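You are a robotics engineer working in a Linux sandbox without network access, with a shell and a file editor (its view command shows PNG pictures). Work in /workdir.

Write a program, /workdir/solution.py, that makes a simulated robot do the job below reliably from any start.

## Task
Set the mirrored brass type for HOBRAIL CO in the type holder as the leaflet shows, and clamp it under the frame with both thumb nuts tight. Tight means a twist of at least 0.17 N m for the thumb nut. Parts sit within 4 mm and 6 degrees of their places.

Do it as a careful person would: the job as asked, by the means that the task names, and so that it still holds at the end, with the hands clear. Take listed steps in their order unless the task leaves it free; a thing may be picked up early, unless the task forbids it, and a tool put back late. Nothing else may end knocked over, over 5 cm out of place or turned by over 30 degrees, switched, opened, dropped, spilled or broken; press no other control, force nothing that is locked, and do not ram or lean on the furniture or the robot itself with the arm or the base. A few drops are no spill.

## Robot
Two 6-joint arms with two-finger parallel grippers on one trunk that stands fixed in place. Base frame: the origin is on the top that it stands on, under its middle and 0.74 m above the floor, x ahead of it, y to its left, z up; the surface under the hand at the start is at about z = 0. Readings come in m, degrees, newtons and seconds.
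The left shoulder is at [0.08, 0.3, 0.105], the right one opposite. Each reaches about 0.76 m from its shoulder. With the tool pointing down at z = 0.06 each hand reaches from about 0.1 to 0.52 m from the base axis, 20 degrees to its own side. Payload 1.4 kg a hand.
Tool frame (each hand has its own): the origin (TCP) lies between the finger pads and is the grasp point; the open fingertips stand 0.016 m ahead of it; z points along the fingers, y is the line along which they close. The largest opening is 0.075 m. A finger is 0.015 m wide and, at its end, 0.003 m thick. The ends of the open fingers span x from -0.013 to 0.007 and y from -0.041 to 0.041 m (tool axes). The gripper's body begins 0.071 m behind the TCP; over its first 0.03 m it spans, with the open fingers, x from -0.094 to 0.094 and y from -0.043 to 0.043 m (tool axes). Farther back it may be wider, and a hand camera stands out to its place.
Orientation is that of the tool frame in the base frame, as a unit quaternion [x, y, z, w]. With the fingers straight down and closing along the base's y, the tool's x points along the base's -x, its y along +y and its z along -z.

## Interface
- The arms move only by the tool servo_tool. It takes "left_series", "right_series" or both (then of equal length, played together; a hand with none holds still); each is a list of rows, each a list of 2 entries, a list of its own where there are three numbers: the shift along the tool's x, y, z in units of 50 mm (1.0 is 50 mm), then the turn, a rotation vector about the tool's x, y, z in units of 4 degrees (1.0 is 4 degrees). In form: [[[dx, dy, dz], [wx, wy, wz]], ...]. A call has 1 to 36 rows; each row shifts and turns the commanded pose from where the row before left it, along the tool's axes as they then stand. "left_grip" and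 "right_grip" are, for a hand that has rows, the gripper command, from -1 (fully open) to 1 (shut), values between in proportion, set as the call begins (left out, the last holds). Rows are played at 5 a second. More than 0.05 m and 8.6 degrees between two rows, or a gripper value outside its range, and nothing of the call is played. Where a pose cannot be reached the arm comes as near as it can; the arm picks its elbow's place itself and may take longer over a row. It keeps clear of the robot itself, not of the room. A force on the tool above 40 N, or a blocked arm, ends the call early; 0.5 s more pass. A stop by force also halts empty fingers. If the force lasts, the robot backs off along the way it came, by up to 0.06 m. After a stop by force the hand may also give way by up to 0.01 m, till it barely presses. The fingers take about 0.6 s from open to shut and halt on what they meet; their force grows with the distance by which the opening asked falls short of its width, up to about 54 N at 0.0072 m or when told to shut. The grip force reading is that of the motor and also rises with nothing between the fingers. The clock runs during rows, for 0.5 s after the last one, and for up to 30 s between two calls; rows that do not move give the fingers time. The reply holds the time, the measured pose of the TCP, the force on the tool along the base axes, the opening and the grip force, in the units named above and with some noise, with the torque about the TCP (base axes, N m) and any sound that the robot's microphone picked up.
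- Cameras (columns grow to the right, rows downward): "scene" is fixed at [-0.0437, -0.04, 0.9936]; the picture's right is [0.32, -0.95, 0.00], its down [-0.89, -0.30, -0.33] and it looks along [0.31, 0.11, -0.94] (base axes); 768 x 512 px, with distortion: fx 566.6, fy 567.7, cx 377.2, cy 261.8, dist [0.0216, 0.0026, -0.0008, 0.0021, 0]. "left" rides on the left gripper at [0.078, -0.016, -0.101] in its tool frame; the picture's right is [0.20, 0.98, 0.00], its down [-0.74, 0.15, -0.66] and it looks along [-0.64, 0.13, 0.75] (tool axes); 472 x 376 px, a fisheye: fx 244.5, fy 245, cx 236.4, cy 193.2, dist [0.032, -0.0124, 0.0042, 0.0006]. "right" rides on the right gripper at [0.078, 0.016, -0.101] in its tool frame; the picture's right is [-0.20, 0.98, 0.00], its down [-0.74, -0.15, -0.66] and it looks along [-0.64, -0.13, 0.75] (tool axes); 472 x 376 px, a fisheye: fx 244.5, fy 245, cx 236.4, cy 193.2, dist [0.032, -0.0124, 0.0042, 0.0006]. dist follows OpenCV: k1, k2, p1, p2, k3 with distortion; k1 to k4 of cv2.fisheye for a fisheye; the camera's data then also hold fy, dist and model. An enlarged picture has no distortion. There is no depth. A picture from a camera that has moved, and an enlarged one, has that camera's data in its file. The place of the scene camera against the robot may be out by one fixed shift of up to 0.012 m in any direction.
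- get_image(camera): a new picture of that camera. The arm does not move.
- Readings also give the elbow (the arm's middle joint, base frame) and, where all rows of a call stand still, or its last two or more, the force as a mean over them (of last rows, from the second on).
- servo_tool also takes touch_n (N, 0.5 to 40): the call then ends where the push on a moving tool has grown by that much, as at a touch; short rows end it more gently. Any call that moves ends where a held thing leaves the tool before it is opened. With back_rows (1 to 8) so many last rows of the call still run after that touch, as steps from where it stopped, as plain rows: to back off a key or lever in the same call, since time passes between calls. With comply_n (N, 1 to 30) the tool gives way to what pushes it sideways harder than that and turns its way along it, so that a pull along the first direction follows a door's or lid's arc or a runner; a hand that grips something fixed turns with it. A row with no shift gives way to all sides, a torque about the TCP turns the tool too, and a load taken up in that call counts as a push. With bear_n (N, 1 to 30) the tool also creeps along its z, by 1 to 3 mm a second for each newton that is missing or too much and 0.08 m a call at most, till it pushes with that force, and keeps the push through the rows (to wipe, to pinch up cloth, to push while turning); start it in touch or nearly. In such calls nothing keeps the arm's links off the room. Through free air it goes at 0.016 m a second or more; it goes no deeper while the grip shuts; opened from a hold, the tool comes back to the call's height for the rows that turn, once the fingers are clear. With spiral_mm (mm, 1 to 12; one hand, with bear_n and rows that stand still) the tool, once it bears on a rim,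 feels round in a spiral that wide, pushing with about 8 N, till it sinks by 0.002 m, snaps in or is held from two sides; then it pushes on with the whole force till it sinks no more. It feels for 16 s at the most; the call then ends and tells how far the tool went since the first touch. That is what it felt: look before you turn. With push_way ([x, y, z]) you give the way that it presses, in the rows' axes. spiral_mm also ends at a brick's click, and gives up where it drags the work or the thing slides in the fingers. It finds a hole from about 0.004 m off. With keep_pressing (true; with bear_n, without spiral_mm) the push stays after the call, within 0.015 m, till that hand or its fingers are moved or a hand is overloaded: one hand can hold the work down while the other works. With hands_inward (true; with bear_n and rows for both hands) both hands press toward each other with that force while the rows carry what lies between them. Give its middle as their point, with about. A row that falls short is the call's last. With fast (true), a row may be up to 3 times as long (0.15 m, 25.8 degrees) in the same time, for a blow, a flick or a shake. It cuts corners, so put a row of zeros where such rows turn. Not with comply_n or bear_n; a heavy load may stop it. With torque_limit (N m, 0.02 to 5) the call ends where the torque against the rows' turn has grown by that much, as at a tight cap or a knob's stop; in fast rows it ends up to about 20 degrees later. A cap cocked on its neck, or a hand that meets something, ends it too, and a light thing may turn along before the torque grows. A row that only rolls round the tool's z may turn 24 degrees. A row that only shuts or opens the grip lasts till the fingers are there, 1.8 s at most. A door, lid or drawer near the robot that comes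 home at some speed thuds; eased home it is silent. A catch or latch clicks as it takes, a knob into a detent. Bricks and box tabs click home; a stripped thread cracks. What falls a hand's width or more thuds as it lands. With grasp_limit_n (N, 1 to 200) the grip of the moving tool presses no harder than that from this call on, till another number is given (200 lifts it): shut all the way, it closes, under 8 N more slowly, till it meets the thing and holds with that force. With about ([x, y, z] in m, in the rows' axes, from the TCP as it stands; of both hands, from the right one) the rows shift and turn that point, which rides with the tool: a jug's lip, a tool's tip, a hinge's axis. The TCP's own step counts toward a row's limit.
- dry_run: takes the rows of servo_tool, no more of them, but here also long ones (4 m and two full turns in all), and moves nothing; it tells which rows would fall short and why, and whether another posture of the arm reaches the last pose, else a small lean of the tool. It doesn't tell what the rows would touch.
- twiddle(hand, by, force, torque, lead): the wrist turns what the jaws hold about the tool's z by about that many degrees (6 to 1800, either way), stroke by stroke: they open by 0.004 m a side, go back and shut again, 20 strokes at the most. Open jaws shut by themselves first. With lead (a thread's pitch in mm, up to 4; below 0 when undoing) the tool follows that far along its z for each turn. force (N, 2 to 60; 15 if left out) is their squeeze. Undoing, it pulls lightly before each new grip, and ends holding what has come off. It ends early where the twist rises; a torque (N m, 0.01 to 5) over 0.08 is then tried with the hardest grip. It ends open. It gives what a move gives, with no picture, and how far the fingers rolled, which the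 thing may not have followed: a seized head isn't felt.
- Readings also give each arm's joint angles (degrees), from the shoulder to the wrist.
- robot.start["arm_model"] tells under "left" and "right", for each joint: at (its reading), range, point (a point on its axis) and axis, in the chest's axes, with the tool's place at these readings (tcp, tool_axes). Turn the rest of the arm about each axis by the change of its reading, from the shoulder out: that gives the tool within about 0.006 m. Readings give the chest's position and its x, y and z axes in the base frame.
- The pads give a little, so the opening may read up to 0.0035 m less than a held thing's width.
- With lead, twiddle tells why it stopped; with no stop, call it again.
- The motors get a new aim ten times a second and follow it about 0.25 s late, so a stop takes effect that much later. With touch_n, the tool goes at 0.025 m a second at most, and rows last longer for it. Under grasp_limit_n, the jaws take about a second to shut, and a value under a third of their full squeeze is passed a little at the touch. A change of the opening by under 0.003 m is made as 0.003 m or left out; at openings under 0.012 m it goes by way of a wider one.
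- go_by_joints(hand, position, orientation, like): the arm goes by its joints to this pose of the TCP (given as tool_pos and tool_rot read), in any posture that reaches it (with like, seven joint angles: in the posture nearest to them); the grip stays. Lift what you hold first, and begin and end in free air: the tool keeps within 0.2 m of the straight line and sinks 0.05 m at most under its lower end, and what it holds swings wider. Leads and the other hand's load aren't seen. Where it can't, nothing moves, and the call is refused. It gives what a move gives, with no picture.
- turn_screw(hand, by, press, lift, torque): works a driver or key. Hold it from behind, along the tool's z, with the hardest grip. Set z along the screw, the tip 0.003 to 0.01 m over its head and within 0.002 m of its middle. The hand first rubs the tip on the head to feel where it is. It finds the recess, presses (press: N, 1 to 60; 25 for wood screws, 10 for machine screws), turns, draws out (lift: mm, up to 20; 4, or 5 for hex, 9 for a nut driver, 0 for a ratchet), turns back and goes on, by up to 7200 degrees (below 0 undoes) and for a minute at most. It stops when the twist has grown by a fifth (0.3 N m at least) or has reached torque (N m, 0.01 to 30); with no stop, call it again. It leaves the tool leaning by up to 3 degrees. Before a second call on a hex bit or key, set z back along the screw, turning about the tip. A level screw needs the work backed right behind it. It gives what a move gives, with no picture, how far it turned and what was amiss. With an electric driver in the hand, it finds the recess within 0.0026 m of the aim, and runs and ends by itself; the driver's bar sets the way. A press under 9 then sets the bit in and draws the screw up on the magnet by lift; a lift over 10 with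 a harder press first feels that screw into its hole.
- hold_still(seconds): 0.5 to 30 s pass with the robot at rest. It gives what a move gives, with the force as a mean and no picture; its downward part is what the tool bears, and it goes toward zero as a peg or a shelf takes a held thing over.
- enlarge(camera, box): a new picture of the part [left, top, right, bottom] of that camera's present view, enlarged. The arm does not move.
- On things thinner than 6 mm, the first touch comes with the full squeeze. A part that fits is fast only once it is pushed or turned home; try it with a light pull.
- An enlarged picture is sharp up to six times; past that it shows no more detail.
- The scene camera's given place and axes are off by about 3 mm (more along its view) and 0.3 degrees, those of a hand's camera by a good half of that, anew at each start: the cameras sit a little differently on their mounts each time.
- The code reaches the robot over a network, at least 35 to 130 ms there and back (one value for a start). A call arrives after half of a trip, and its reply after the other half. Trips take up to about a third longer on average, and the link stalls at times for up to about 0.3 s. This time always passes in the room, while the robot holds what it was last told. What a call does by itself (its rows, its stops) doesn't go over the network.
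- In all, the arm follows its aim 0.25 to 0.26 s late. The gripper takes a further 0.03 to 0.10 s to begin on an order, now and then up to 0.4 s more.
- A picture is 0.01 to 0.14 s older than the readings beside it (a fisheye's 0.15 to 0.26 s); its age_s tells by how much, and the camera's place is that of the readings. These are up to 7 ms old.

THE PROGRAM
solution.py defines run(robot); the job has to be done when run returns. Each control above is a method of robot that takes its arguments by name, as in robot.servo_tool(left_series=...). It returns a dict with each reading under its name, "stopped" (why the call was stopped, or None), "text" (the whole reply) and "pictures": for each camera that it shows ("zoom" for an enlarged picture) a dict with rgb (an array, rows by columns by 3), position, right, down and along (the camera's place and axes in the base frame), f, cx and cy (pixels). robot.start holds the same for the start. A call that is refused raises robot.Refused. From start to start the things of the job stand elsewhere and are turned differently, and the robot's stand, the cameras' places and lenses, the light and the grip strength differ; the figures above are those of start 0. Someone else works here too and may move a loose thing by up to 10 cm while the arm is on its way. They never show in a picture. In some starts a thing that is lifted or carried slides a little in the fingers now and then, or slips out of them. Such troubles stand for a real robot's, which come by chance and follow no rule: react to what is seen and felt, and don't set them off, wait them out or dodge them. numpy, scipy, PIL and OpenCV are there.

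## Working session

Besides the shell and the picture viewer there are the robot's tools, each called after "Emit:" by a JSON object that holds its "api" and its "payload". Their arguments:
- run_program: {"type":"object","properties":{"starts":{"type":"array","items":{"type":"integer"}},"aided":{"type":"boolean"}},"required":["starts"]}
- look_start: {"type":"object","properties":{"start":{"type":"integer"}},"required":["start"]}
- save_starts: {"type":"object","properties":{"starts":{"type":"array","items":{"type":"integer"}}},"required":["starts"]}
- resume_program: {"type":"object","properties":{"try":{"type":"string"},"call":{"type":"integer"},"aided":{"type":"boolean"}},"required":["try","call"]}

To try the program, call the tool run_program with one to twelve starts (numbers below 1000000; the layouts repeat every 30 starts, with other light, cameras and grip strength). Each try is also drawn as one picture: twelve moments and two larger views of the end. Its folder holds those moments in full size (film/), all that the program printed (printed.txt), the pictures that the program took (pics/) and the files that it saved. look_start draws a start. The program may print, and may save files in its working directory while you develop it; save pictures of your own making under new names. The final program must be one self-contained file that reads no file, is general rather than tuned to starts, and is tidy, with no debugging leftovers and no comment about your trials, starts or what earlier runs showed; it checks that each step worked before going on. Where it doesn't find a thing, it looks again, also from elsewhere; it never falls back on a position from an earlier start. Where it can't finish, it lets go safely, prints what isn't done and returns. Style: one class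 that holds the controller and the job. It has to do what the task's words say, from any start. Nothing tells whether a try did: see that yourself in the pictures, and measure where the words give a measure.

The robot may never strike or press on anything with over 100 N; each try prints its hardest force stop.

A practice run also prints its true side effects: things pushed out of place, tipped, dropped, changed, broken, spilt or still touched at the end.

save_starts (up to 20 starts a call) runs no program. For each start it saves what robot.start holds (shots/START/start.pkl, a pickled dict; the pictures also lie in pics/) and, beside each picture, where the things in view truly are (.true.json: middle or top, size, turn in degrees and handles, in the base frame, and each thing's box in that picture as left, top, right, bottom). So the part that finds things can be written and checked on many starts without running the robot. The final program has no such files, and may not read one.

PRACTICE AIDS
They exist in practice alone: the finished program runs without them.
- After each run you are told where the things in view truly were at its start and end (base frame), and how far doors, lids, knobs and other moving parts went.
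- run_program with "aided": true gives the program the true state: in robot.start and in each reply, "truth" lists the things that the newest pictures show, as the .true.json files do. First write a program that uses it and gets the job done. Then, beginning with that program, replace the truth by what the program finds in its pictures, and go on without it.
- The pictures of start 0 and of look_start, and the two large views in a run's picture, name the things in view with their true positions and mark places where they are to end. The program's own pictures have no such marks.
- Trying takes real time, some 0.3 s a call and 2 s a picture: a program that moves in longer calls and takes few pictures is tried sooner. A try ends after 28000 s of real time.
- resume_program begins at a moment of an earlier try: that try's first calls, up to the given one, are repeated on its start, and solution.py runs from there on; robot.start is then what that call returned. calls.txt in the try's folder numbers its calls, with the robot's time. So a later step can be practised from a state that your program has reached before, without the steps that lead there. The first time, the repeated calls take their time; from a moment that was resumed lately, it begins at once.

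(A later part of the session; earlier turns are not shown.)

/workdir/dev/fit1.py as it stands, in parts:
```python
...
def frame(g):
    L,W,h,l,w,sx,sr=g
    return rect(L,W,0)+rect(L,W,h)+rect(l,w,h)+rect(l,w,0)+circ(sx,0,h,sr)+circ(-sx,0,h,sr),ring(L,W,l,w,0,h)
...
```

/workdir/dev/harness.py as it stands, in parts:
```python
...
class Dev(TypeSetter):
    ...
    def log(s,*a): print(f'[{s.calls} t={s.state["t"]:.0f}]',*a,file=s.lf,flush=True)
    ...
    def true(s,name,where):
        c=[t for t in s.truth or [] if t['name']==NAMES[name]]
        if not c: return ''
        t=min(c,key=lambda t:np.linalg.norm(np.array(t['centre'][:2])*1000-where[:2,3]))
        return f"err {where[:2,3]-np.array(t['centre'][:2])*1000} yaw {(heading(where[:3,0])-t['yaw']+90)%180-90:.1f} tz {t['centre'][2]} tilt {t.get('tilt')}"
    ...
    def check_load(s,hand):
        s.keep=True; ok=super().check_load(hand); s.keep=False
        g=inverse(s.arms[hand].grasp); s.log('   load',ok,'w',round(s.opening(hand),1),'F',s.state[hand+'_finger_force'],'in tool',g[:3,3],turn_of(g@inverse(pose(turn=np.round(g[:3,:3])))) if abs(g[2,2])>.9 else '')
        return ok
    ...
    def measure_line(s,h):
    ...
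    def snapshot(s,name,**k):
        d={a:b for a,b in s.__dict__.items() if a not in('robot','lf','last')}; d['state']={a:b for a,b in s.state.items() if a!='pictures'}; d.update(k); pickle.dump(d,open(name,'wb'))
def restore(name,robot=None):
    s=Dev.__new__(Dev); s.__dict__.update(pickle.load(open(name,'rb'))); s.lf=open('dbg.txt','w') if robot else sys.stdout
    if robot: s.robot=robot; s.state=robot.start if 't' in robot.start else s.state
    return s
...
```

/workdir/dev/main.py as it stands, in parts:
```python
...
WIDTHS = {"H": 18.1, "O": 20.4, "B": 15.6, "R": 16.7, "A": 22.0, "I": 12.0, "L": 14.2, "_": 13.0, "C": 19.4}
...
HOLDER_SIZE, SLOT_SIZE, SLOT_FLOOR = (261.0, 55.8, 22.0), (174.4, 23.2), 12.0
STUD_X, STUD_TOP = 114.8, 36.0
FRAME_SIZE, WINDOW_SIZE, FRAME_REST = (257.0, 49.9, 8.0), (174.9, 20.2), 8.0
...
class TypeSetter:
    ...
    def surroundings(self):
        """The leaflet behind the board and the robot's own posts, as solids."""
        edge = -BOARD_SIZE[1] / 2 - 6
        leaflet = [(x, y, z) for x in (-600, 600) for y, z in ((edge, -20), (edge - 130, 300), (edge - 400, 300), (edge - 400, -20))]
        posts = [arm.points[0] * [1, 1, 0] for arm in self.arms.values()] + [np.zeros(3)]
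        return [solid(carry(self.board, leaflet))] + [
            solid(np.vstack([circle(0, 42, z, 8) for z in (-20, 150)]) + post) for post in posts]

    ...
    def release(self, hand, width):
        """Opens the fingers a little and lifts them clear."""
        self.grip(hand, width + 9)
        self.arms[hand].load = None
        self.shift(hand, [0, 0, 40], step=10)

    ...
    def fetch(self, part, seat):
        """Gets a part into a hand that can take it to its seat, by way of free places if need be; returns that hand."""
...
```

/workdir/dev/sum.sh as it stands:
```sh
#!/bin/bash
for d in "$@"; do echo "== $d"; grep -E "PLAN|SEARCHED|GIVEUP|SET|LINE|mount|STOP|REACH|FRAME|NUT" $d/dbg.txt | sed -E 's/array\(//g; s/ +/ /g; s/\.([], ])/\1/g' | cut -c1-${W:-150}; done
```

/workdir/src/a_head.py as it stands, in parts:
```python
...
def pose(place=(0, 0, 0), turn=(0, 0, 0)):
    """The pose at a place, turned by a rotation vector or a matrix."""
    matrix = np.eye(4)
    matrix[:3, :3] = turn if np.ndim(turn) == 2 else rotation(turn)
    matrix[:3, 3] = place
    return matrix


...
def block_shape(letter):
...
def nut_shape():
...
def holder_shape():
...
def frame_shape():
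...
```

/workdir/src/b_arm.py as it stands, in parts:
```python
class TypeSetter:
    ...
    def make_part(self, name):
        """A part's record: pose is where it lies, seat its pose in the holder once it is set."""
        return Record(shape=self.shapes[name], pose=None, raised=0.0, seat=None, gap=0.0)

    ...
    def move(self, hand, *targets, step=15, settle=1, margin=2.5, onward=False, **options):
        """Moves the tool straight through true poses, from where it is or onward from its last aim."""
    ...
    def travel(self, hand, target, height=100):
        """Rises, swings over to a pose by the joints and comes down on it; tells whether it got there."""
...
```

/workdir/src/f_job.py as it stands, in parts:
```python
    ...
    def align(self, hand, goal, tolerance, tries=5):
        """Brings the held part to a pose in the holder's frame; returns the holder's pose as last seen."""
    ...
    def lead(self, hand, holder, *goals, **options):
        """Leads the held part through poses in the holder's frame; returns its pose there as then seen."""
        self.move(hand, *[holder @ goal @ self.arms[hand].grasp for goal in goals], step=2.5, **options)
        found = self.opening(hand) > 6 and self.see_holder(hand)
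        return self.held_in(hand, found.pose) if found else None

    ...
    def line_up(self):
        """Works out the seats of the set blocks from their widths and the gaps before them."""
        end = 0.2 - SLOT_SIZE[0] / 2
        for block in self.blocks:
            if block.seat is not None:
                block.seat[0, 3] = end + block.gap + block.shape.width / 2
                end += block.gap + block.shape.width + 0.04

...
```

```bash
cd /workdir && ls runs && dev/sum.sh runs/016_*
```

```text
002_start1
003_start1
004_start1
005_start1
006_start1
007_start11
007_start3
007_start4
008_start0
009_start0
009_start14
010_start1
011_start1
011_start12
012_start1
013_start1
013_start12
014_start12
015_start12
016_start0
016_start12
== runs/016_start0
[19 t=16] SEARCHED True 13s [('H', (197, -196, 1)), ('O', (435, 239, 1)), ('B', (391, -234, 1)), ('R', (386, 383, 1)), ('A', (293, 272, 1)), ('I', (30
[21 t=28] mount left True [-0.44 0.96 2.36]
[45 t=84] mount right True [2.03 1.86 2.11]
[59 t=111] PLAN H [ 197 -196 12] ('right', 1, [-0.5 , 0 , -0.87]), None) 0.5s
[85 t=141] SET H right False
[98 t=154] SET H right False
[98 t=154] GIVEUP right H w 18.0
[105 t=163] PLAN H [284 -9 12] ('left', 1, [ 0, 0, -1]), None) 0.4s
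[141 t=210] SET H left True
[143 t=212] LINE H 0.2,0.0(0.9)
[143 t=212] PLAN O [435 239 12] ('left', 1, [ 0, 0, -1]), None) 0.5s
[180 t=251] SET O left True
[182 t=252] LINE H 0.2,-0.1(0.9) O 2.2,0.1(2.6)
[182 t=252] PLAN B [ 391 -234 12] ('right', 1, [ 0, 0, -1]), ([223, 5, 12]), [0, 0, 1]))) 9.4s
[209 t=294] PLAN B [223 5 12] ('left', 1, [ 0, 0, -1]), None) 0.2s
[232 t=326] REACH ed as far as the arm can: row 8 (row 8: the arm would meet the robot's body; short by 0.003 m and 0.0 degrees)
[234 t=328] SET B left False
[250 t=345] SET B left True
[252 t=347] LINE H 0.2,0.2(0.9) O 0.2,-0.5(0.4) B 5.3,0.2(5.5)
[252 t=347] PLAN R [386 383 12] ('left', 1, [ 0, 0, -1]), None) 0.3s
[280 t=386] SET R left False
[296 t=404] SET R left True
[298 t=405] LINE H 0.2,0.1(0.9) O 0.2,-0.6(0.4) B 0.3,-0.6(0.1) R 5.1,0.2(5.1)
[298 t=405] PLAN A [293 272 12] ('left', 1, [ 0, 0, -1]), None) 0.3s
[324 t=433] SET A left False
[340 t=450] SET A left True
[342 t=452] LINE H 0.2,0.0(-0.3) O 0.2,-0.7(0.4) B 0.3,-0.7(0.1) R 0.3,-0.5(0.7) A 1.7,0.1(2.2)
[342 t=452] PLAN I [306 110 12] ('left', 1, [ 0, 0, -1]), None) 0.5s
[376 t=488] SET I left False
[392 t=505] SET I left True
[394 t=506] LINE H 0.2,0.1(-0.3) O 0.2,-0.8(0.4) B 0.3,-0.6(0.1) R 0.3,-0.6(0.7) A 0.4,-0.4(0.0) I 3.1,0.1(3.2)
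[394 t=506] PLAN L [430 -79 12] ('left', 1, [ 0.26, 0 , -0.97]), None) 0.3s
[420 t=538] REACH ed as far as the arm can: row 1 (row 1: the arm would meet the robot's body; short by 0.005 m and 0.0 degrees)
[422 t=538] REACH ed as far as the arm can: row 1 (row 1: the arm would meet the robot's body; short by 0.005 m and 0.0 degrees)
[424 t=539] REACH ed as far as the arm can: row 1 (row 1: the arm would meet the robot's body; short by 0.006 m and 0.0 degrees)
[426 t=540] REACH ed as far as the arm can: row 1 (row 1: the arm would meet the robot's body; short by 0.006 m and 0.0 degrees)
[428 t=543] REACH as far as the arm can: row 11 (row 11: the arm would meet the robot's body; short by 0.003 m and 0.0 degrees)
[430 t=545] SET L left False
[446 t=563] SET L left True
[448 t=564] LINE R 0.3,-0.5(0.4) A 0.4,-0.4(0.0) I 0.4,0.1(0.1) L 0.4,-0.2(0.3)
[448 t=564] PLAN _ [293 327 12] ('left', 1, [ 0, 0, -1]), None) 0.5s
[472 t=593] SET _ left False
[488 t=611] SET _ left True
[490 t=612] LINE O 0.2,-0.8(0.1) B 0.3,-0.6(0.1) R 0.3,-0.5(0.4) A 0.4,-0.4(0.0) I 0.4,-0.0(0.1) L 0.4,-0.5(0.3) _ 2.2,-0.3(2.5)
[490 t=612] PLAN C [ 287 -296 12] ('right', 1, [ 0, 0, -1]), ([223, 5, 12]), [0, 0, 1]))) 9.2s
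[515 t=660] PLAN C [221 5 12] ('left', 1, [ 0, 0, -1]), None) 0.2s
[544 t=696] REACH ed as far as the arm can: row 1 (row 1: the arm would meet the robot's body; short by 0.005 m and 1.0 degrees)
[546 t=696] REACH ed as far as the arm can: row 1 (row 1: the arm would meet the robot's body; short by 0.003 m and 0.0 degrees)
[548 t=697] REACH ed as far as the arm can: row 1 (row 1: the arm would meet the robot's body; short by 0.004 m and 1.0 degrees)
[550 t=700] REACH ed as far as the arm can: row 9 (row 9: the arm would meet the robot's body; short by 0.003 m and 0.0 degrees)
[552 t=702] SET C left False
[570 t=720] SET C left True
[572 t=722] LINE O 0.2,-0.8(0.1) B 0.3,-0.5(0.1) R 0.3,-0.5(0.4) A 0.4,-0.3(0.0) I 0.4,0.0(0.1) L 0.4,-0.6(0.3) C 2.2,0.1(5.3)
[572 t=722] PLAN O [325 361 12] ('left', 1, [ 0, 0, -1]), None) 0.6s
[598 t=754] REACH ed as far as the arm can: row 1 (row 1: the arm would meet the robot's body; short by 0.003 m and 0.0 degrees)
[600 t=754] REACH ed as far as the arm can: row 1 (row 1: the arm would meet the robot's body; short by 0.004 m and 0.0 degrees)
[602 t=755] REACH ed as far as the arm can: row 1 (row 1: the arm would meet the robot's body; short by 0.004 m and 1.0 degrees)
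[604 t=758] REACH as far as the arm can: row 10 (row 10: the arm would meet the robot's body; short by 0.003 m and 0.0 degrees)
[606 t=760] SET O left False
[623 t=778] SET O left False
[623 t=778] GIVEUP left O w 18.0
[630 t=787] PLAN O [311 364 12] ('left', 1, [ 0, 0, -1]), None) 0.6s
[660 t=826] SET O left False
[667 t=831] REACH ed as far as the arm can: row 3 (row 3: the arm would meet the robot's body; short by 0.005 m and 1.0 degrees)
[669 t=832] REACH ed as far as the arm can: row 1 (row 1: the arm would meet the robot's body; short by 0.005 m and 1.0 degrees)
[671 t=833] REACH ed as far as the arm can: row 1 (row 1: the arm would meet the robot's body; short by 0.006 m and 1.0 degrees)
[673 t=834] REACH ed as far as the arm can: row 1 (row 1: the arm would meet the robot's body; short by 0.006 m and 1.0 degrees)
[675 t=837] REACH as far as the arm can: row 13 (row 13: the arm would meet the robot's body; short by 0.003 m and 0.0 degrees)
[677 t=840] SET O left False
[677 t=840] GIVEUP left O w 18.0
[684 t=849] PLAN O [311 365 12] ('left', 1, [ 0, 0, -1]), None) 0.6s
[710 t=879] REACH ed as far as the arm can: row 1 (row 1: the arm would meet the robot's body; short by 0.004 m and 0.0 degrees)
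[714 t=886] SET O left False
[735 t=906] SET O left False
[735 t=906] GIVEUP left O w 18.0
[742 t=915] PLAN O [312 364 12] ('left', 1, [ 0, 0, -1]), None) 0.5s
[770 t=952] SET O left False
[777 t=957] REACH ed as far as the arm can: row 2 (row 2: the arm would meet the robot's body; short by 0.008 m and 1.0 degrees)
[779 t=958] REACH ed as far as the arm can: row 1 (row 1: the arm would meet the robot's body; short by 0.005 m and 1.0 degrees)
[781 t=958] REACH ed as far as the arm can: row 1 (row 1: the arm would meet the robot's body; short by 0.006 m and 1.0 degrees)
[783 t=959] REACH ed as far as the arm can: row 1 (row 1: the arm would meet the robot's body; short by 0.005 m and 1.0 degrees)
[787 t=967] SET O left False
[787 t=967] GIVEUP left O w 18.0
== runs/016_start12
[20 t=20] SEARCHED True 15s [('H', (203, -152, 1)), ('O', (488, 134, 1)), ('B', None), ('R', (442, 347, 1)), ('A', None), ('I', (503, 78, 1)), ('L', (
[23 t=39] mount left True [ 2.93 0.83 -0.63]
[42 t=77] mount right True [-1.02 -3.04 5.6 ]
[56 t=102] PLAN H [ 203 -152 12] ('right', 1, [ 0, 0, -1]), None) 0.4s
[85 t=136] SET H right True
[87 t=138] LINE H 0.2,0.0(0.2)
[87 t=138] PLAN O [488 134 12] ('left', 1, [ 0.26, 0 , -0.97]), None) 0.5s
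[127 t=190] SET O left True
[129 t=191] LINE H 0.2,-0.1(0.2) O 0.2,-0.0(0.9)
[142 t=204] SEARCHED True 26s [('B', (263, 336, -1)), ('R', (442, 347, 1)), ('A', None), ('I', (503, 78, 1)), ('L', (449, -13, 1)), ('_', None), ('C',
[142 t=204] PLAN B [263 336 37] ('left', 1, [0.71, 0 , 0.71]), ([217, -88, 20]), [-1, 0, 0]))) 66.8s
[155 t=255] STOP servo_tool stopped in row 2 (left hand): the force on the tool passed its limit at 45 N (the readings are from after the stop); the c
[160 t=260] GIVEUP left B w 21.3
[238 t=418] SEARCHED True 95s [('B', (490, -176, 1)), ('R', (442, 347, 1)), ('A', (264, 338, 1)), ('I', (503, 78, 1)), ('L', (449, -13, 1)), ('_', Non
[238 t=418] PLAN B [ 490 -176 12] ('right', 1, [ 0.26, 0 , -0.97]), ([223, -98, 12]), [0, 0, 1]))) 9.3s
[258 t=453] PLAN B [223 -97 12] ('left', 1, [ 0, 0, -1]), None) 0.2s
[293 t=504] SET B left True
[295 t=506] LINE H 0.2,-0.2(0.2) O 0.2,-0.1(0.9) B 4.7,0.1(4.9)
[295 t=506] PLAN R [442 347 12] ('left', 1, [ 0, 0, -1]), ([330, 351, 12]), [0, 0, 1]))) 10.2s
[315 t=543] PLAN R [330 351 12] ('left', 1, [ 0, 0, -1]), None) 0.3s
[347 t=588] SET R left True
[349 t=589] LINE H 0.2,-0.2(0.2) O 0.2,-0.0(-0.1) B 0.3,0.1(-0.1) R 6.6,0.0(5.7)
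[349 t=589] PLAN A [264 338 12] ('left', 1, [ 0, 0, -1]), ([315, 351, 12]), [0, 0, 1]))) 9.9s
[367 t=627] PLAN A [314 351 12] ('left', 1, [ 0, 0, -1]), None) 0.3s
[402 t=668] SET A left True
[404 t=670] LINE H 0.2,-0.0(0.2) O 0.2,0.1(-0.1) B 0.3,0.0(-0.1) A 6.6,-0.1(6.4)
[404 t=670] PLAN I [503 78 12] ('left', 1, [ 0.26, 0 , -0.97]), None) 0.5s
[439 t=710] SET I left True
[441 t=712] LINE H 0.2,-0.1(0.2) O 0.2,-0.1(-0.1) B 0.3,0.0(-0.1) R 0.3,-0.3(-0.3) A 1.4,-0.0(0.4) I 4.4,0.0(3.4)
[441 t=712] PLAN L [449 -13 12] ('right', 1, [-0.26, 0 , -0.97]), None) 0.3s
[479 t=762] SET L right False
[499 t=783] SET L right True
[501 t=784] LINE B 0.3,0.1(-0.1) R 0.3,-0.3(-0.3) A 0.4,0.0(0.4) I 0.4,0.0(0.4) L 0.4,0.0(0.3)
[545 t=860] SEARCHED True 40s [('_', (360, 219, 0)), ('C', (205, -208, 1)), ('O', (278, 485, 1)), ('nut', (472, 302, 1)), ('nut', (430, -64, 1))]
[545 t=860] PLAN _ [360 219 18] None 61.4s
```

```bash
cd /workdir && ls runs/016_start0 | head -20; awk -F'[][ ]' '$2>=60 && $2<=104' runs/016_start0/dbg.txt | cut -c1-190 | grep -v " fit " | head -50; echo ....; awk -F'[][ ]' '$2>=572 && $2<=660' runs/016_start0/dbg.txt | cut -c1-190 | grep -v " fit "
```

```text
calls.txt
dbg.txt
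film
film.png
pics
printed.txt
snap143.pkl
snap182.pkl
snap252.pkl
snap298.pkl
snap342.pkl
snap394.pkl
snap448.pkl
snap490.pkl
snap572.pkl
snap59.pkl
solution.py
spot01.pkl
spot02.pkl
spot03.pkl
[62 t=118] 25 locate right H sc 0.85 sh 1.00 st 2.4 [ 3.7  5.5  7.6 -0.2 -0.3  0.5] err [ 7.72 -5.09] yaw -0.1 tz 0.024 tilt 0
[64 t=119] 26 locate right H sc 0.80 sh 1.00 st 1.0 [ 0.5 -0.2  0.9 -0.5  0.  -0.2] err [ 7.8  -7.69] yaw -0.3 tz 0.024 tilt 0
[66 t=120] 27 locate right H sc 0.81 sh 1.00 st 0.7 [-0.1  0.6  0.9  0.   0.2  0.4] err [ 7.64 -7.08] yaw 0.1 tz 0.024 tilt 0
[70 t=125]    load True w 18.0 F 26.6 in tool [13.88  0.27 29.66] 
[72 t=130]    load True w 18.0 F 25.5 in tool [15.86  0.29 28.42] 
[73 t=130]     at [-75.5   1.   59. ] [-11.    1.   -0.1] F [-0.1, -1.0, -0.6] TRUE [-76.32   3.47  57.5 ] tilt 11
[75 t=132]     at [-68.2  -4.3  44.5] [-11.9   0.1   0.2] F [0.4, 1.3, -0.2] TRUE [-70.5   -1.45  43.5 ] tilt 12
[76 t=132]     at [-68.6  -4.1  43.9] [-11.8   0.2   0.2] F [0.4, 1.3, -0.2] TRUE [-70.5   -1.45  43.5 ] tilt 12
[78 t=133]     at [-69.8  -2.7  26.3] [-11.4  -0.3   0.4] F [-0.5, 0.4, -1.1] TRUE [-72.12   0.09  26.5 ] tilt 12
[80 t=134]     at [-70.9  -3.3  26.6] [-11.5   0.3  -0. ] F [0.1, -0.5, 0.4] TRUE [-72.12   0.09  26.5 ] tilt 12
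[82 t=135]     at [-70.4  -3.1  27.6] [-11.9  -0.1   0. ] F [0.0, 0.8, -0.9] TRUE [-72.12   0.09  27.5 ] tilt 13
[84 t=139]     at [-67.7   1.9  22.7] [-1.6  2.9 -0.1] F [-0.3, -0.1, -1.2] TRUE [-69.04   3.33  23.5 ] tilt 3
[85 t=141] SET H right False
[87 t=144]    load True w 18.0 F 25.7 in tool [15.34  0.38 28.47] 
[88 t=144]     at [-69.3   0.7  62.9] [11.5 -0.5 -0.2] F [0.0, -0.2, -0.5] TRUE [-71.46  -1.16  62.5 ] tilt 11
[90 t=145]     at [-71.1   2.1  40.5] [11.9  0.3 -0.1] F [0.3, 0.2, -1.3] TRUE [-72.42  -0.87  40.5 ] tilt 12
[91 t=145]     at [-71.1   2.1  40.5] [11.9  0.3 -0.1] F [0.3, 0.2, -1.3] TRUE [-72.42  -0.87  40.5 ] tilt 12
[93 t=146]     at [-71.3   3.5  24.8] [12.3  0.6 -0. ] F [-0.4, 0.6, 0.0] TRUE [-74.04   0.68  24.5 ] tilt 12
[95 t=148]     at [-70.6   3.7  28.4] [12.2  0.2  0.1] F [-0.9, -1.3, -1.3] TRUE [-72.12   0.09  28.5 ] tilt 12
[97 t=152]     at [-68.2  -3.5  21.8] [-0.   2.1 -0.2] F [0.0, 1.0, -0.3] TRUE [-69.84  -2.7   22.5 ] tilt 2
[98 t=154] SET H right False
[98 t=154] GIVEUP right H w 18.0
[100 t=157]    load True w 18.0 F 26.2 in tool [15.15  0.03 28.6 ] 
....
[572 t=722] LINE O 0.2,-0.8(0.1) B 0.3,-0.5(0.1) R 0.3,-0.5(0.4) A 0.4,-0.3(0.0) I 0.4,0.0(0.1) L 0.4,-0.6(0.3) C 2.2,0.1(5.3)
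[572 t=722] PLAN O [325. 361.  12.] ('left', 1, array([ 0.,  0., -1.]), None) 0.6s
[575 t=732] 294 locate left O sc 0.93 sh 1.00 st 2.3 [-2.   2.  -1.6  0.5  0.6 -0.2] err [ 1.16 -5.89] yaw 0.4 tz 0.024 tilt 0
[577 t=734] 295 locate left O sc 0.92 sh 1.00 st 2.3 [ 0.2  0.1 -1.7  0.5  0.7  0. ] err [ 1.63 -5.98] yaw 0.4 tz 0.024 tilt 0
[579 t=735] 296 locate left O sc 0.90 sh 1.00 st 2.1 [-0.4  0.  -1.5  0.5  0.6 -0.1] err [ 1.43 -6.1 ] yaw 0.3 tz 0.024 tilt 0
[581 t=736] 297 locate left O sc 0.90 sh 1.00 st 2.0 [ 0.3 -0.9 -1.5  0.4  0.6 -0. ] err [ 1.97 -7.1 ] yaw 0.2 tz 0.024 tilt 0
[583 t=738] 298 locate left O sc 0.92 sh 1.00 st 1.9 [ 0.1 -0.1 -1.5  0.5  0.4 -0.4] err [ 2.28 -7.32] yaw -0.2 tz 0.024 tilt 0
[587 t=742]    load True w 18.0 F 26.3 in tool [-0.25  0.22 29.47] [ 0.12 -0.96 -0.33]
[589 t=749]    load True w 18.0 F 26.3 in tool [ 0.07  0.17 29.73] [ 0.41 -0.88 -0.38]
[590 t=749]     at [80.7 -2.  65.5] [-12.1   0.6   0.8] F [0.4, 0.3, -1.2] TRUE [81.9  1.1 61.5] tilt 13
[592 t=750]     at [84.9 -1.6 43.9] [-12.7  -0.3  -0.5] F [-0.8, -0.4, -1.4] TRUE [84.77  0.23 40.5 ] tilt 13
[594 t=751]     at [82.9 -1.5 42. ] [-11.8  -0.4  -0.3] F [-0.9, 0.2, -0.8] TRUE [82.56 -0.15 39.5 ] tilt 12
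[595 t=751]     at [82.8 -1.4 42. ] [-11.7  -0.1  -0.3] F [-0.9, 0.2, -0.8] TRUE [82.56 -0.15 39.5 ] tilt 12
[597 t=753]     at [81.5 -3.1 32.3] [-11.9   0.    0.2] F [1.7, -0.4, -0.1] TRUE [81.02 -1.77 29.5 ] tilt 12
[598 t=754] REACH ed as far as the arm can: row 1 (row 1: the arm would meet the robot's body; short by 0.003 m and 0.0 degrees)
[599 t=754]     at [81.5 -3.1 32.2] [-12.   -0.    0.2] F [0.2, 0.8, -0.1] TRUE [81.02 -1.77 29.5 ] tilt 12
[600 t=754] REACH ed as far as the arm can: row 1 (row 1: the arm would meet the robot's body; short by 0.004 m and 0.0 degrees)
[601 t=754]     at [80.5 -3.3 32.6] [-11.4   0.3   0.3] F [0.4, 0.8, -0.2] TRUE [81.02 -1.77 29.5 ] tilt 12
[602 t=755] REACH ed as far as the arm can: row 1 (row 1: the arm would meet the robot's body; short by 0.004 m and 1.0 degrees)
[603 t=755]     at [80.5 -3.2 33. ] [-11.5   0.3   0.2] F [-0.2, -0.8, -0.3] TRUE [81.02 -1.77 29.5 ] tilt 12
[604 t=758] REACH  as far as the arm can: row 10 (row 10: the arm would meet the robot's body; short by 0.003 m and 0.0 degrees)
[605 t=758]     at [80.5 -3.2 33. ] [-11.5   0.3   0.3] F [0.0, 0.0, -0.8] TRUE [81.02 -1.77 29.5 ] tilt 12
[606 t=760] SET O left False
[608 t=762]    load True w 18.0 F 26.6 in tool [ 0.25  0.11 29.7 ] [ 0.45 -0.65 -0.45]
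[609 t=762]     at [83.4 -2.  60. ] [10.2 -1.  -0.6] F [-0.7, -1.0, -1.6] TRUE [83.6 -3.6 59.5] tilt 10
[611 t=764]     at [83.3  3.3 46.5] [11.5  1.2  0.3] F [0.3, -0.2, -1.0] TRUE [82.86  0.81 45.5 ] tilt 11
[612 t=764]     at [83.2  3.4 46.4] [11.5  1.2  0.3] F [0.3, -0.2, -1.0] TRUE [82.86  0.81 45.5 ] tilt 11
[614 t=766]     at [80.3  2.9 27.4] [12.3 -1.2  0.8] F [1.7, 1.0, -1.6] TRUE [79.7   0.73 27.5 ] tilt 12
[616 t=767]     at [80.7  2.5 27.6] [12.  -0.4 -0.2] F [-0.3, 0.3, -0.9] TRUE [80.65  0.44 28.5 ] tilt 12
[618 t=772]     at [74.8  0.2 17. ] [-0.1  2.3  0.1] F [1.7, 1.2, -0.3] TRUE [75.29 -0.01 18.5 ] tilt 3
[620 t=773]     at [74.9 -0.2 18.2] [-0.5  0.8  0.1] F [0.3, 2.4, -0.8] TRUE [74.33  0.28 18.5 ] tilt 2
[622 t=775]     at [76.   0.4 16.9] [-0.8  3.2  0. ] F [0.7, 0.8, 2.8] TRUE [76.53  0.65 15.5 ] tilt 2
[623 t=778] SET O left False
[623 t=778] GIVEUP left O w 18.0
[625 t=781]    load True w 18.0 F 26.8 in tool [ 0.07  0.25 29.74] [ 0.52 -0.79 -0.45]
[630 t=787] 324 locate left O sc 0.91 sh 1.00 st 1.2 [-0.6 -0.5  0.1  0.4 -0.3  0.4] err [ 3.86 -7.15] yaw 0.7 tz 0.024 tilt 0
[630 t=787] PLAN O [311. 364.  12.] ('left', 1, array([ 0.,  0., -1.]), None) 0.6s
[633 t=795] 325 locate left O sc 0.93 sh 1.00 st 1.6 [-2.   1.1 -0.9  0.5  0.4 -0.1] err [ 1.81 -6.21] yaw 0.6 tz 0.024 tilt 0
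[635 t=797] 326 locate left O sc 0.92 sh 1.00 st 1.7 [ 0.5 -0.7 -1.   0.5  0.4 -0.3] err [ 2.47 -7.07] yaw 0.3 tz 0.024 tilt 0
[637 t=798] 327 locate left O sc 0.90 sh 1.00 st 1.5 [-0.  -0.1 -1.   0.4  0.3 -0.2] err [ 2.56 -7.3 ] yaw 0.2 tz 0.024 tilt 0
[639 t=800] 328 locate left O sc 0.90 sh 1.00 st 1.6 [-0.2  0.3 -1.   0.5  0.4  0.1] err [ 2.52 -7.12] yaw 0.3 tz 0.024 tilt 0
[643 t=804]    load True w 18.0 F 25.9 in tool [-0.75  0.23 30.98] [-0.08 -0.99 -0.19]
[645 t=811]    load True w 18.0 F 26.0 in tool [-0.14  0.42 30.7 ] [ 0.09 -0.74 -0.27]
[646 t=811]     at [82.7 -1.4 62.4] [ 9.8 -0.6  0.6] F [0.5, 0.5, -1.3] TRUE [82.64 -3.31 61.5 ] tilt 9
[648 t=813]     at [81.8  4.9 44.9] [11.5  1.2 -0. ] F [-1.4, 0.2, -0.6] TRUE [81.53  3.31 43.5 ] tilt 11
[649 t=813]     at [81.8  4.9 45.1] [11.5  1.2 -0. ] F [-1.4, 0.2, -0.6] TRUE [81.53  3.31 43.5 ] tilt 11
[651 t=814]     at [80.7  3.  26.2] [12.5 -1.6  0.5] F [0.5, 0.5, -1.2] TRUE [80.65  0.44 26.5 ] tilt 12
[653 t=815]     at [81.6  2.1 28.3] [11.4 -0.5 -0.3] F [-0.1, -0.3, -1.0] TRUE [82.56 -0.15 29.5 ] tilt 11
[655 t=820]     at [74.8  0.7 20.5] [ 0.4  4.4 -0.3] F [0.2, 1.4, -0.1] TRUE [75.29 -0.01 18.5 ] tilt 3
[657 t=822]     at [74.5  1.  21.4] [-0.   3.2 -0.1] F [-0.1, 2.1, -0.7] TRUE [74.33  0.28 18.5 ] tilt 2
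[659 t=824]     at [76.2  0.3 17. ] [-0.2  3.2  0.1] F [0.9, -0.2, 0.9] TRUE [76.53  0.65 14.5 ] tilt 2
[660 t=826] SET O left False
```

```bash
cd /workdir && awk -F'[][ ]' '$2>=606 && $2<=623' runs/016_start0/dbg.txt | cut -c1-150 | grep " fit "; sed -n 596,626p runs/016_start0/calls.txt | cut -c1-220; ls runs/016_start0/film
```

```text
[608 t=762] 312 fit left O sc 0.98 sh 0.69 st 0.2 [-0.1  0.2  0.   0.2  0.1  0. ] err [-0.19 -7.84] yaw -0.0 tz 0.084 tilt 10
[608 t=762] 313 fit left O sc 0.97 sh 0.69 st 0.2 [-0.1  0.2  0.1  0.2  0.1  0. ] err [-0.19 -7.83] yaw -0.1 tz 0.084 tilt 10
[609 t=762] 314 fit left holder sc 0.76 sh 0.22 st 1.8 [-1.4 -1.   0.8 -0.3  0.3  0.7] err [ 1.91 -7.21] yaw 0.6 tz 0.03 tilt 0
[611 t=764] 315 fit left holder sc 0.77 sh 0.10 st 3.3 [-1.2  0.2 -1.4  1.   0.9 -0.6] err [ 0.84 -6.94] yaw 0.1 tz 0.03 tilt 0
[612 t=764] 316 fit left holder sc 0.77 sh 0.10 st 3.3 [-1.1  0.3 -1.4  1.   0.9 -0.5] err [ 0.92 -6.89] yaw 0.1 tz 0.03 tilt 0
[614 t=766] 317 fit left holder sc 0.73 sh 0.14 st 2.8 [-0.7 -1.2  2.6 -0.8  0.2 -0.9] err [ 1.25 -8.34] yaw -0.3 tz 0.03 tilt 0
[616 t=767] 318 fit left holder sc 0.74 sh 0.14 st 2.5 [-0.5 -0.6  2.5 -0.7  0.3 -0.6] err [ 1.49 -7.79] yaw 0.0 tz 0.03 tilt 0
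[618 t=772] 319 fit left holder sc 0.68 sh 0.12 st 3.5 [ 1.  -2.1  3.6 -0.8  0.3 -0.9] err [ 2.99 -9.25] yaw -0.3 tz 0.03 tilt 0
[620 t=773] 320 fit left holder sc 0.69 sh 0.12 st 3.5 [ 0.8 -2.8  3.1 -1.   0.2 -0.9] err [ 2.79 -9.99] yaw -0.3 tz 0.03 tilt 0
[622 t=775] 321 fit left holder sc 0.69 sh 0.12 st 4.0 [ 1.7 -0.9 -2.   1.2  1.  -0.5] err [ 3.66 -8.11] yaw 0.1 tz 0.03 tilt 0
596 752.7 s servo_tool
597 752.7 s enlarge
598 753.5 s servo_tool
599 753.6 s enlarge
600 754.4 s servo_tool
601 754.5 s enlarge
602 755.3 s servo_tool
603 755.3 s enlarge
604 757.9 s servo_tool
605 758.0 s enlarge
606 760.2 s servo_tool
607 762.4 s servo_tool
608 762.5 s enlarge
609 762.5 s enlarge
610 764.0 s servo_tool
611 764.0 s enlarge
612 764.1 s enlarge
613 765.5 s servo_tool
614 765.6 s enlarge
615 766.6 s servo_tool
616 766.6 s enlarge
617 771.7 s servo_tool
618 771.7 s enlarge
619 772.9 s servo_tool
620 773.0 s enlarge
621 775.4 s servo_tool
622 775.5 s enlarge
623 778.0 s servo_tool
624 780.7 s servo_tool
625 780.8 s enlarge
626 782.4 s servo_tool
00_0s.png
01_55s.png
02_84s.png
03_125s.png
04_157s.png
05_232s.png
06_300s.png
07_422s.png
08_524s.png
09_740s.png
10_872s.png
11_976s.png
```

View /workdir/runs/016_start0/film.png

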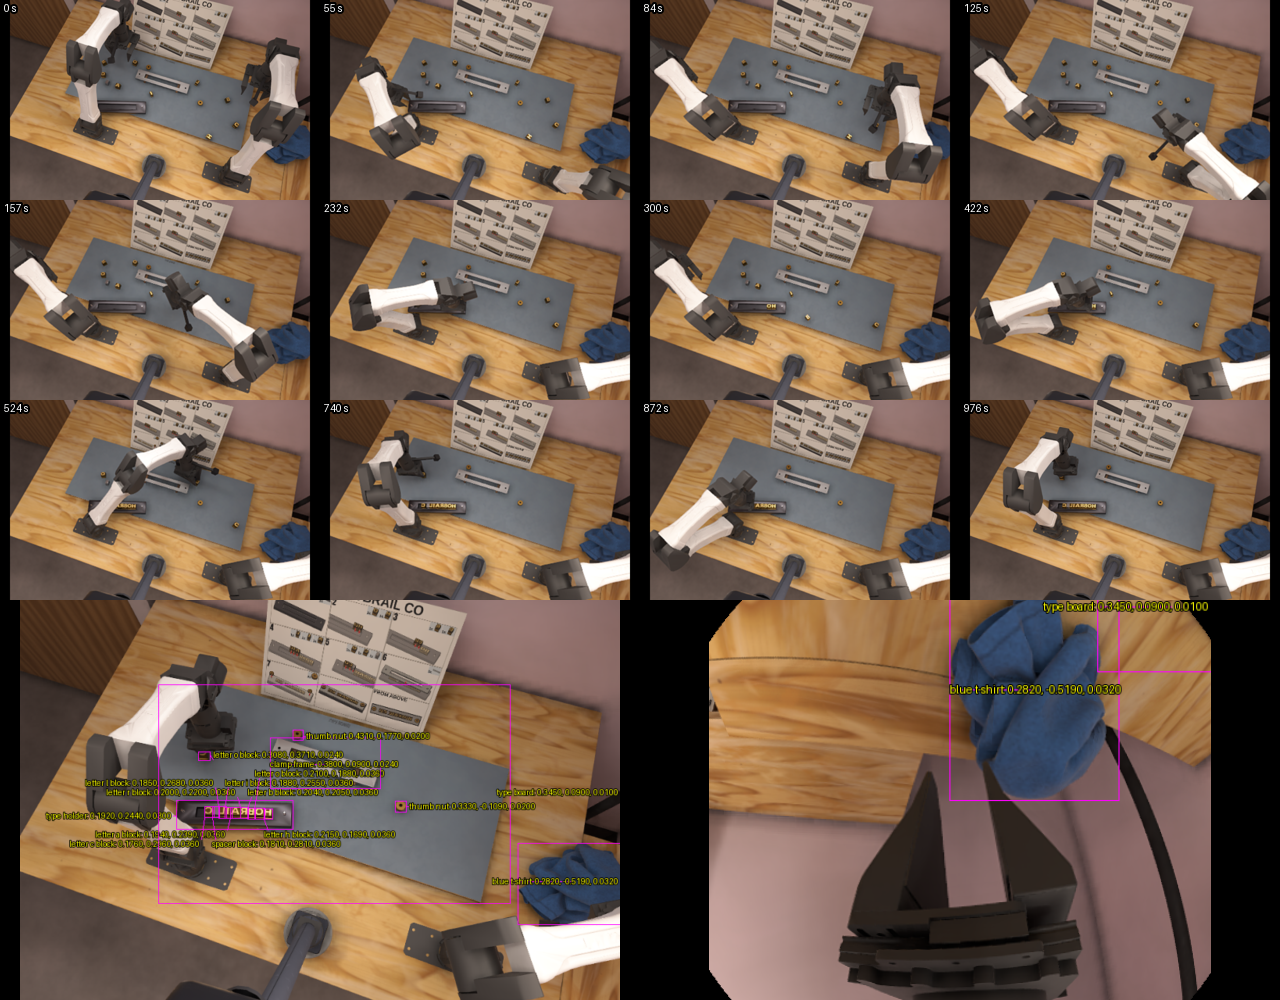

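```bash
cd /workdir && ls runs/013_start1/snap*.pkl && tail -3 runs/013_start1/calls.txt && tail -4 runs/013_start1/dbg.txt | cut -c1-200 && cat dev/ed.py dev/build.sh dev/sheet.py && python3 -c "
import json,glob
for t in json.load(open(sorted(glob.glob('shots/1/pics/*scene.true.json'))[0])): 
    if 'block' not in t['name']: print(t)
" 2>&1 | cut -c1-330
```

```text
runs/013_start1/snap128.pkl
runs/013_start1/snap159.pkl
runs/013_start1/snap253.pkl
runs/013_start1/snap311.pkl
runs/013_start1/snap374.pkl
runs/013_start1/snap407.pkl
runs/013_start1/snap492.pkl
runs/013_start1/snap527.pkl
runs/013_start1/snap60.pkl
runs/013_start1/snap605.pkl
runs/013_start1/snap94.pkl
603 884.0 s servo_tool
604 885.6 s servo_tool
605 885.6 s enlarge
[601 t=881]     at [76.2  0.4 14.1] [-0.7  2.4  0.6] F [-0.2, 0.6, 0.4] TRUE [75.89 -0.58 12.5 ] tilt 1
[603 t=884] SET O left True
[605 t=886] 246 fit left holder sc 0.76 sh 0.81 st 2.2 [-1.8 -4.   1.6 -0.5  0.  -0.5] err [ -4.12 -13.86] yaw 0.1 tz 0.03 tilt 0
[605 t=886] LINE B 0.4,0.2(0.1) R 1.0,0.1(0.7) A 1.8,0.0(0.3) I 2.2,0.6(-0.2) L 2.6,0.4(0.6) C 3.4,-0.0(0.5) O 5.5,0.2(1.5)
def sub(p,*pairs):
    p='/workdir/'+p; s=open(p).read()
    for a,b in pairs:
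        assert a in s,(p,a)
        s=s.replace(a,b)
    open(p,'w').write(s)
def method(p,name,new):
    """replace a whole method/function by name"""
    import re
    p='/workdir/'+p; s=open(p).read()
    m=re.search(r'^((    )?(@staticmethod\n    )?def '+name+r'\()',s,re.M); assert m,name
    ind='    ' if m.group(2) else ''
    e=re.search(r'\n\n+(?='+ind+r'(def |@|# ----|class ))',s[m.end():])
    end=m.end()+e.start() if e else len(s.rstrip('\n'))
    s=s[:m.start()]+new.strip('\n')+s[end:] if new.strip() else s[:m.start()]+s[end:].lstrip('\n')
    open(p,'w').write(s)
#!/bin/bash
cd /workdir; cat src/[a-z]_*.py > dev/main.py
import sys
from PIL import Image, ImageDraw
def sheet(files,out,cols=3,scale=1.0):
    ims=[Image.open(f).convert('RGB') for f in files]
    w=int(max(i.width for i in ims)*scale);h=int(max(i.height for i in ims)*scale)
    W=Image.new('RGB',(w*min(cols,len(ims)),h*((len(ims)+cols-1)//cols)))
    for j,i in enumerate(ims):
        i=i.resize((int(i.width*scale),int(i.height*scale)),Image.LANCZOS)
        ImageDraw.Draw(i).text((2,2),files[j].split('/')[-1],fill=(0,255,0))
        W.paste(i,((j%cols)*w,(j//cols)*h))
    W.save(out)
if __name__=='__main__':
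    sheet(sys.argv[4:],sys.argv[1],int(sys.argv[2]),float(sys.argv[3]))
Traceback (most recent call last):
  File "<string>", line 4, in <module>
    if 'block' not in t['name']: print(t)
                      ~^^^^^^^^
TypeError: string indices must be integers, not 'str'
```

```bash
cd /workdir && python3 - <<'E'
import json,glob
d=json.load(open(sorted(glob.glob('shots/1/pics/*scene.true.json'))[0]))
print(type(d), list(d) if isinstance(d,dict) else '')
L=d['things'] if 'things' in d else list(d.values())[0]
for t in L:
    if 'block' not in t['name']: print(str(t)[:300])
E
cat >> dev/harness.py <<'E'
def refresh(s):
    """Gives an old snapshot the present shapes."""
    s.shapes={l:block_shape(l) for l in WIDTHS}; s.shapes.update(nut=nut_shape(),holder=holder_shape(),frame=frame_shape())
    for p in s.parts:
        p.shape=s.shapes[p.shape.name]
        for k,v in vars(s.make_part('nut')).items():
            if not hasattr(p,k): setattr(p,k,v)
    if not hasattr(s,'mirages'): s.mirages=[]
    s.walls=s.surroundings()
    return s
E
cat >> src/f_job.py <<'E'

    def set_frame(self, hand):
        """Lowers the held frame over the studs and the type, feeling again wherever it sits on them."""
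        arm, seat = self.arms[hand], HOLDER_SIZE[2]

        def at(z, offset=(0, 0)):
            return pose([*offset, z])

        self.travel(hand, self.holder.pose @ at(75) @ arm.grasp, 120)
        if not self.check_load(hand):
            return False
        self.move(hand, self.holder.pose @ at(50) @ arm.grasp, step=8)
        if self.align(hand, at(48), [2, 2, 3, 1, 1, 0.6]) is None:
            return False
        for attempt in range(12):
            offset = self.random.normal(0, 0.8, 2) * (attempt > 3)
            holder = self.align(hand, at(40.5, offset), [0.7, 0.6, 1.5, 1, 0.6, 0.25], 6)
            now = holder if holder is None else self.lead(hand, holder, at(31, offset))
            if now is None:
                return False
            if now[2, 3] < STUD_TOP - 2.5:
                now = self.lead(hand, holder, at(seat - 4, offset), onward=True)
                if now is not None and now[2, 3] < seat + 2.5:
                    self.frame.seat = at(seat)
                    self.release(hand, FRAME_SIZE[1])
                    return True
            self.move(hand, holder @ at(42, offset) @ arm.grasp, step=4, onward=True)
            self.check_load(hand)
        return False
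E
dev/build.sh
cat > solution.py <<'E'
import sys; sys.path.insert(0,'/workdir/dev')
from harness import *
def run(robot):
    s=refresh(restore('/workdir/runs/013_start1/snap605.pkl',robot)); s.line_up()
    s.measure_line('left')
    hand=s.fetch(s.frame,pose([0,0,22]))
    s.log('FRAME fetched',hand); s.snapshot(f'snap{s.calls}.pkl')
    s.log('FRAME',s.set_frame(hand)); s.snapshot(f'snap{s.calls}.pkl')
E
```

```text
<class 'dict'> ['time_s', 'things']
{'name': 'type holder', 'centre': [0.238, 0.018, 0.03], 'size': [0.261, 0.056, 0.036], 'yaw': -108.0, 'tilt': 0, 'foot_top_z': [0.012, 0.048], 'box': [305, 258, 425, 421]}
{'name': 'clamp frame', 'centre': [0.38, 0.09, 0.024], 'size': [0.257, 0.05, 0.008], 'yaw': -90.0, 'tilt': 0, 'foot_top_z': [0.02, 0.028], 'box': [322, 195, 464, 306]}
{'name': 'thumb nut', 'centre': [0.439, 0.197, 0.02], 'size': [0.024, 0.024, 0.015], 'yaw': 96.0, 'tilt': 0, 'foot_top_z': [0.012, 0.027], 'box': [359, 184, 374, 199]}
{'name': 'thumb nut', 'centre': [0.412, -0.079, 0.02], 'size': [0.024, 0.024, 0.015], 'yaw': 61.0, 'tilt': 0, 'foot_top_z': [0.012, 0.027], 'box': [480, 289, 496, 306]}
{'name': 'type board', 'centre': [0.345, 0.09, 0.01], 'size': [0.84, 0.33, 0.02], 'yaw': -90.0, 'tilt': 0, 'foot_top_z': [0.0, 0.02], 'box': [167, 92, 649, 508]}
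{'name': 'blue t-shirt', 'centre': [0.282, -0.519, 0.032], 'corners': [[0.183, -0.475, 0.002], [0.353, -0.619, 0.004], [0.383, -0.57, 0.004], [0.235, -0.402, 0.008]], 'top_z': 0.111, 'own_corners': [[0.361, -0.515, 0.001], [0.289, -0.523, 0.001], [0.233, -0.421, 0.001], [0.337, -0.596, 0.001]], 'lie
```

Emit:
{"api": "resume_program", "payload": {"try": "013_start1", "call": 605, "aided": true}}

```text
start 1: the program ran to its end; ended at 928 s after 55 calls; force stops 0; side effects: none; picture: runs/017_start1/film.png
truly, at the start (base frame, m): type holder middle [0.238, 0.018, 0.03], turned -108.0 degrees; letter h block middle [0.195, -0.214, 0.024], turned -19.0 degrees; letter o block middle [0.319, 0.417, 0.024], turned -143.0 degrees; letter b block middle [0.428, -0.162, 0.024], turned -102.0 degrees; letter r block middle [0.406, 0.411, 0.024], turned -139.0 degrees; letter a block middle [0.2, 0.303, 0.024], turned -160.0 degrees; letter i block middle [0.493, 0.01, 0.024], turned -126.0 degrees; letter l block middle [0.448, 0.112, 0.024], turned -32.0 degrees; spacer block middle [0.185, 0.338, 0.024], turned -98.0 degrees; letter c block middle [0.34, -0.208, 0.024], turned 144.0 degrees; letter o block middle [0.491, 0.097, 0.024], turned 173.0 degrees; clamp frame middle [0.38, 0.09, 0.024], turned -90.0 degrees; thumb nut middle [0.439, 0.197, 0.02], turned 96.0 degrees; thumb nut middle [0.412, -0.079, 0.02], turned 61.0 degrees; type board middle [0.345, 0.09, 0.01], turned -90.0 degrees; blue t-shirt middle [0.282, -0.519, 0.032], its own corners (two of the hem, then the upper outer ends) [[0.361, -0.515, 0.001], [0.289, -0.523, 0.001], [0.233, -0.421, 0.001], [0.337, -0.596, 0.001]], the middle of its top edge [0.198, -0.497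, 0.005], 20% lying open
truly, at the end (base frame, m): type holder middle [0.238, 0.018, 0.03], turned -108.0 degrees; letter h block middle [0.214, -0.056, 0.036], turned 72.0 degrees; letter o block middle [0.262, 0.09, 0.036], turned 72.0 degrees; letter b block middle [0.226, -0.021, 0.036], turned -108.0 degrees; letter r block middle [0.231, -0.005, 0.036], turned -108.0 degrees; letter a block middle [0.237, 0.013, 0.036], turned -108.0 degrees; letter i block middle [0.241, 0.029, 0.036], turned -108.0 degrees; letter l block middle [0.246, 0.042, 0.036], turned -108.0 degrees; spacer block middle [0.25, 0.055, 0.036], turned 72.0 degrees; letter c block middle [0.256, 0.07, 0.036], turned -108.0 degrees; letter o block middle [0.22, -0.038, 0.036], turned 72.0 degrees; clamp frame middle [0.238, 0.018, 0.038], turned -108.0 degrees; thumb nut middle [0.439, 0.197, 0.02], turned 96.0 degrees; thumb nut middle [0.412, -0.079, 0.02], turned 61.0 degrees; type board middle [0.345, 0.09, 0.01], turned -90.0 degrees; blue t-shirt middle [0.282, -0.519, 0.032], its own corners (two of the hem, then the upper outer ends) [[0.361, -0.515, 0.001], [0.289, -0.523, 0.001], [0.233, -0.421, 0.001], [0.337, -0.596, 0.001]], the middle of its top edge [0.198, -0.497, 0.005], 20% lying open
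```

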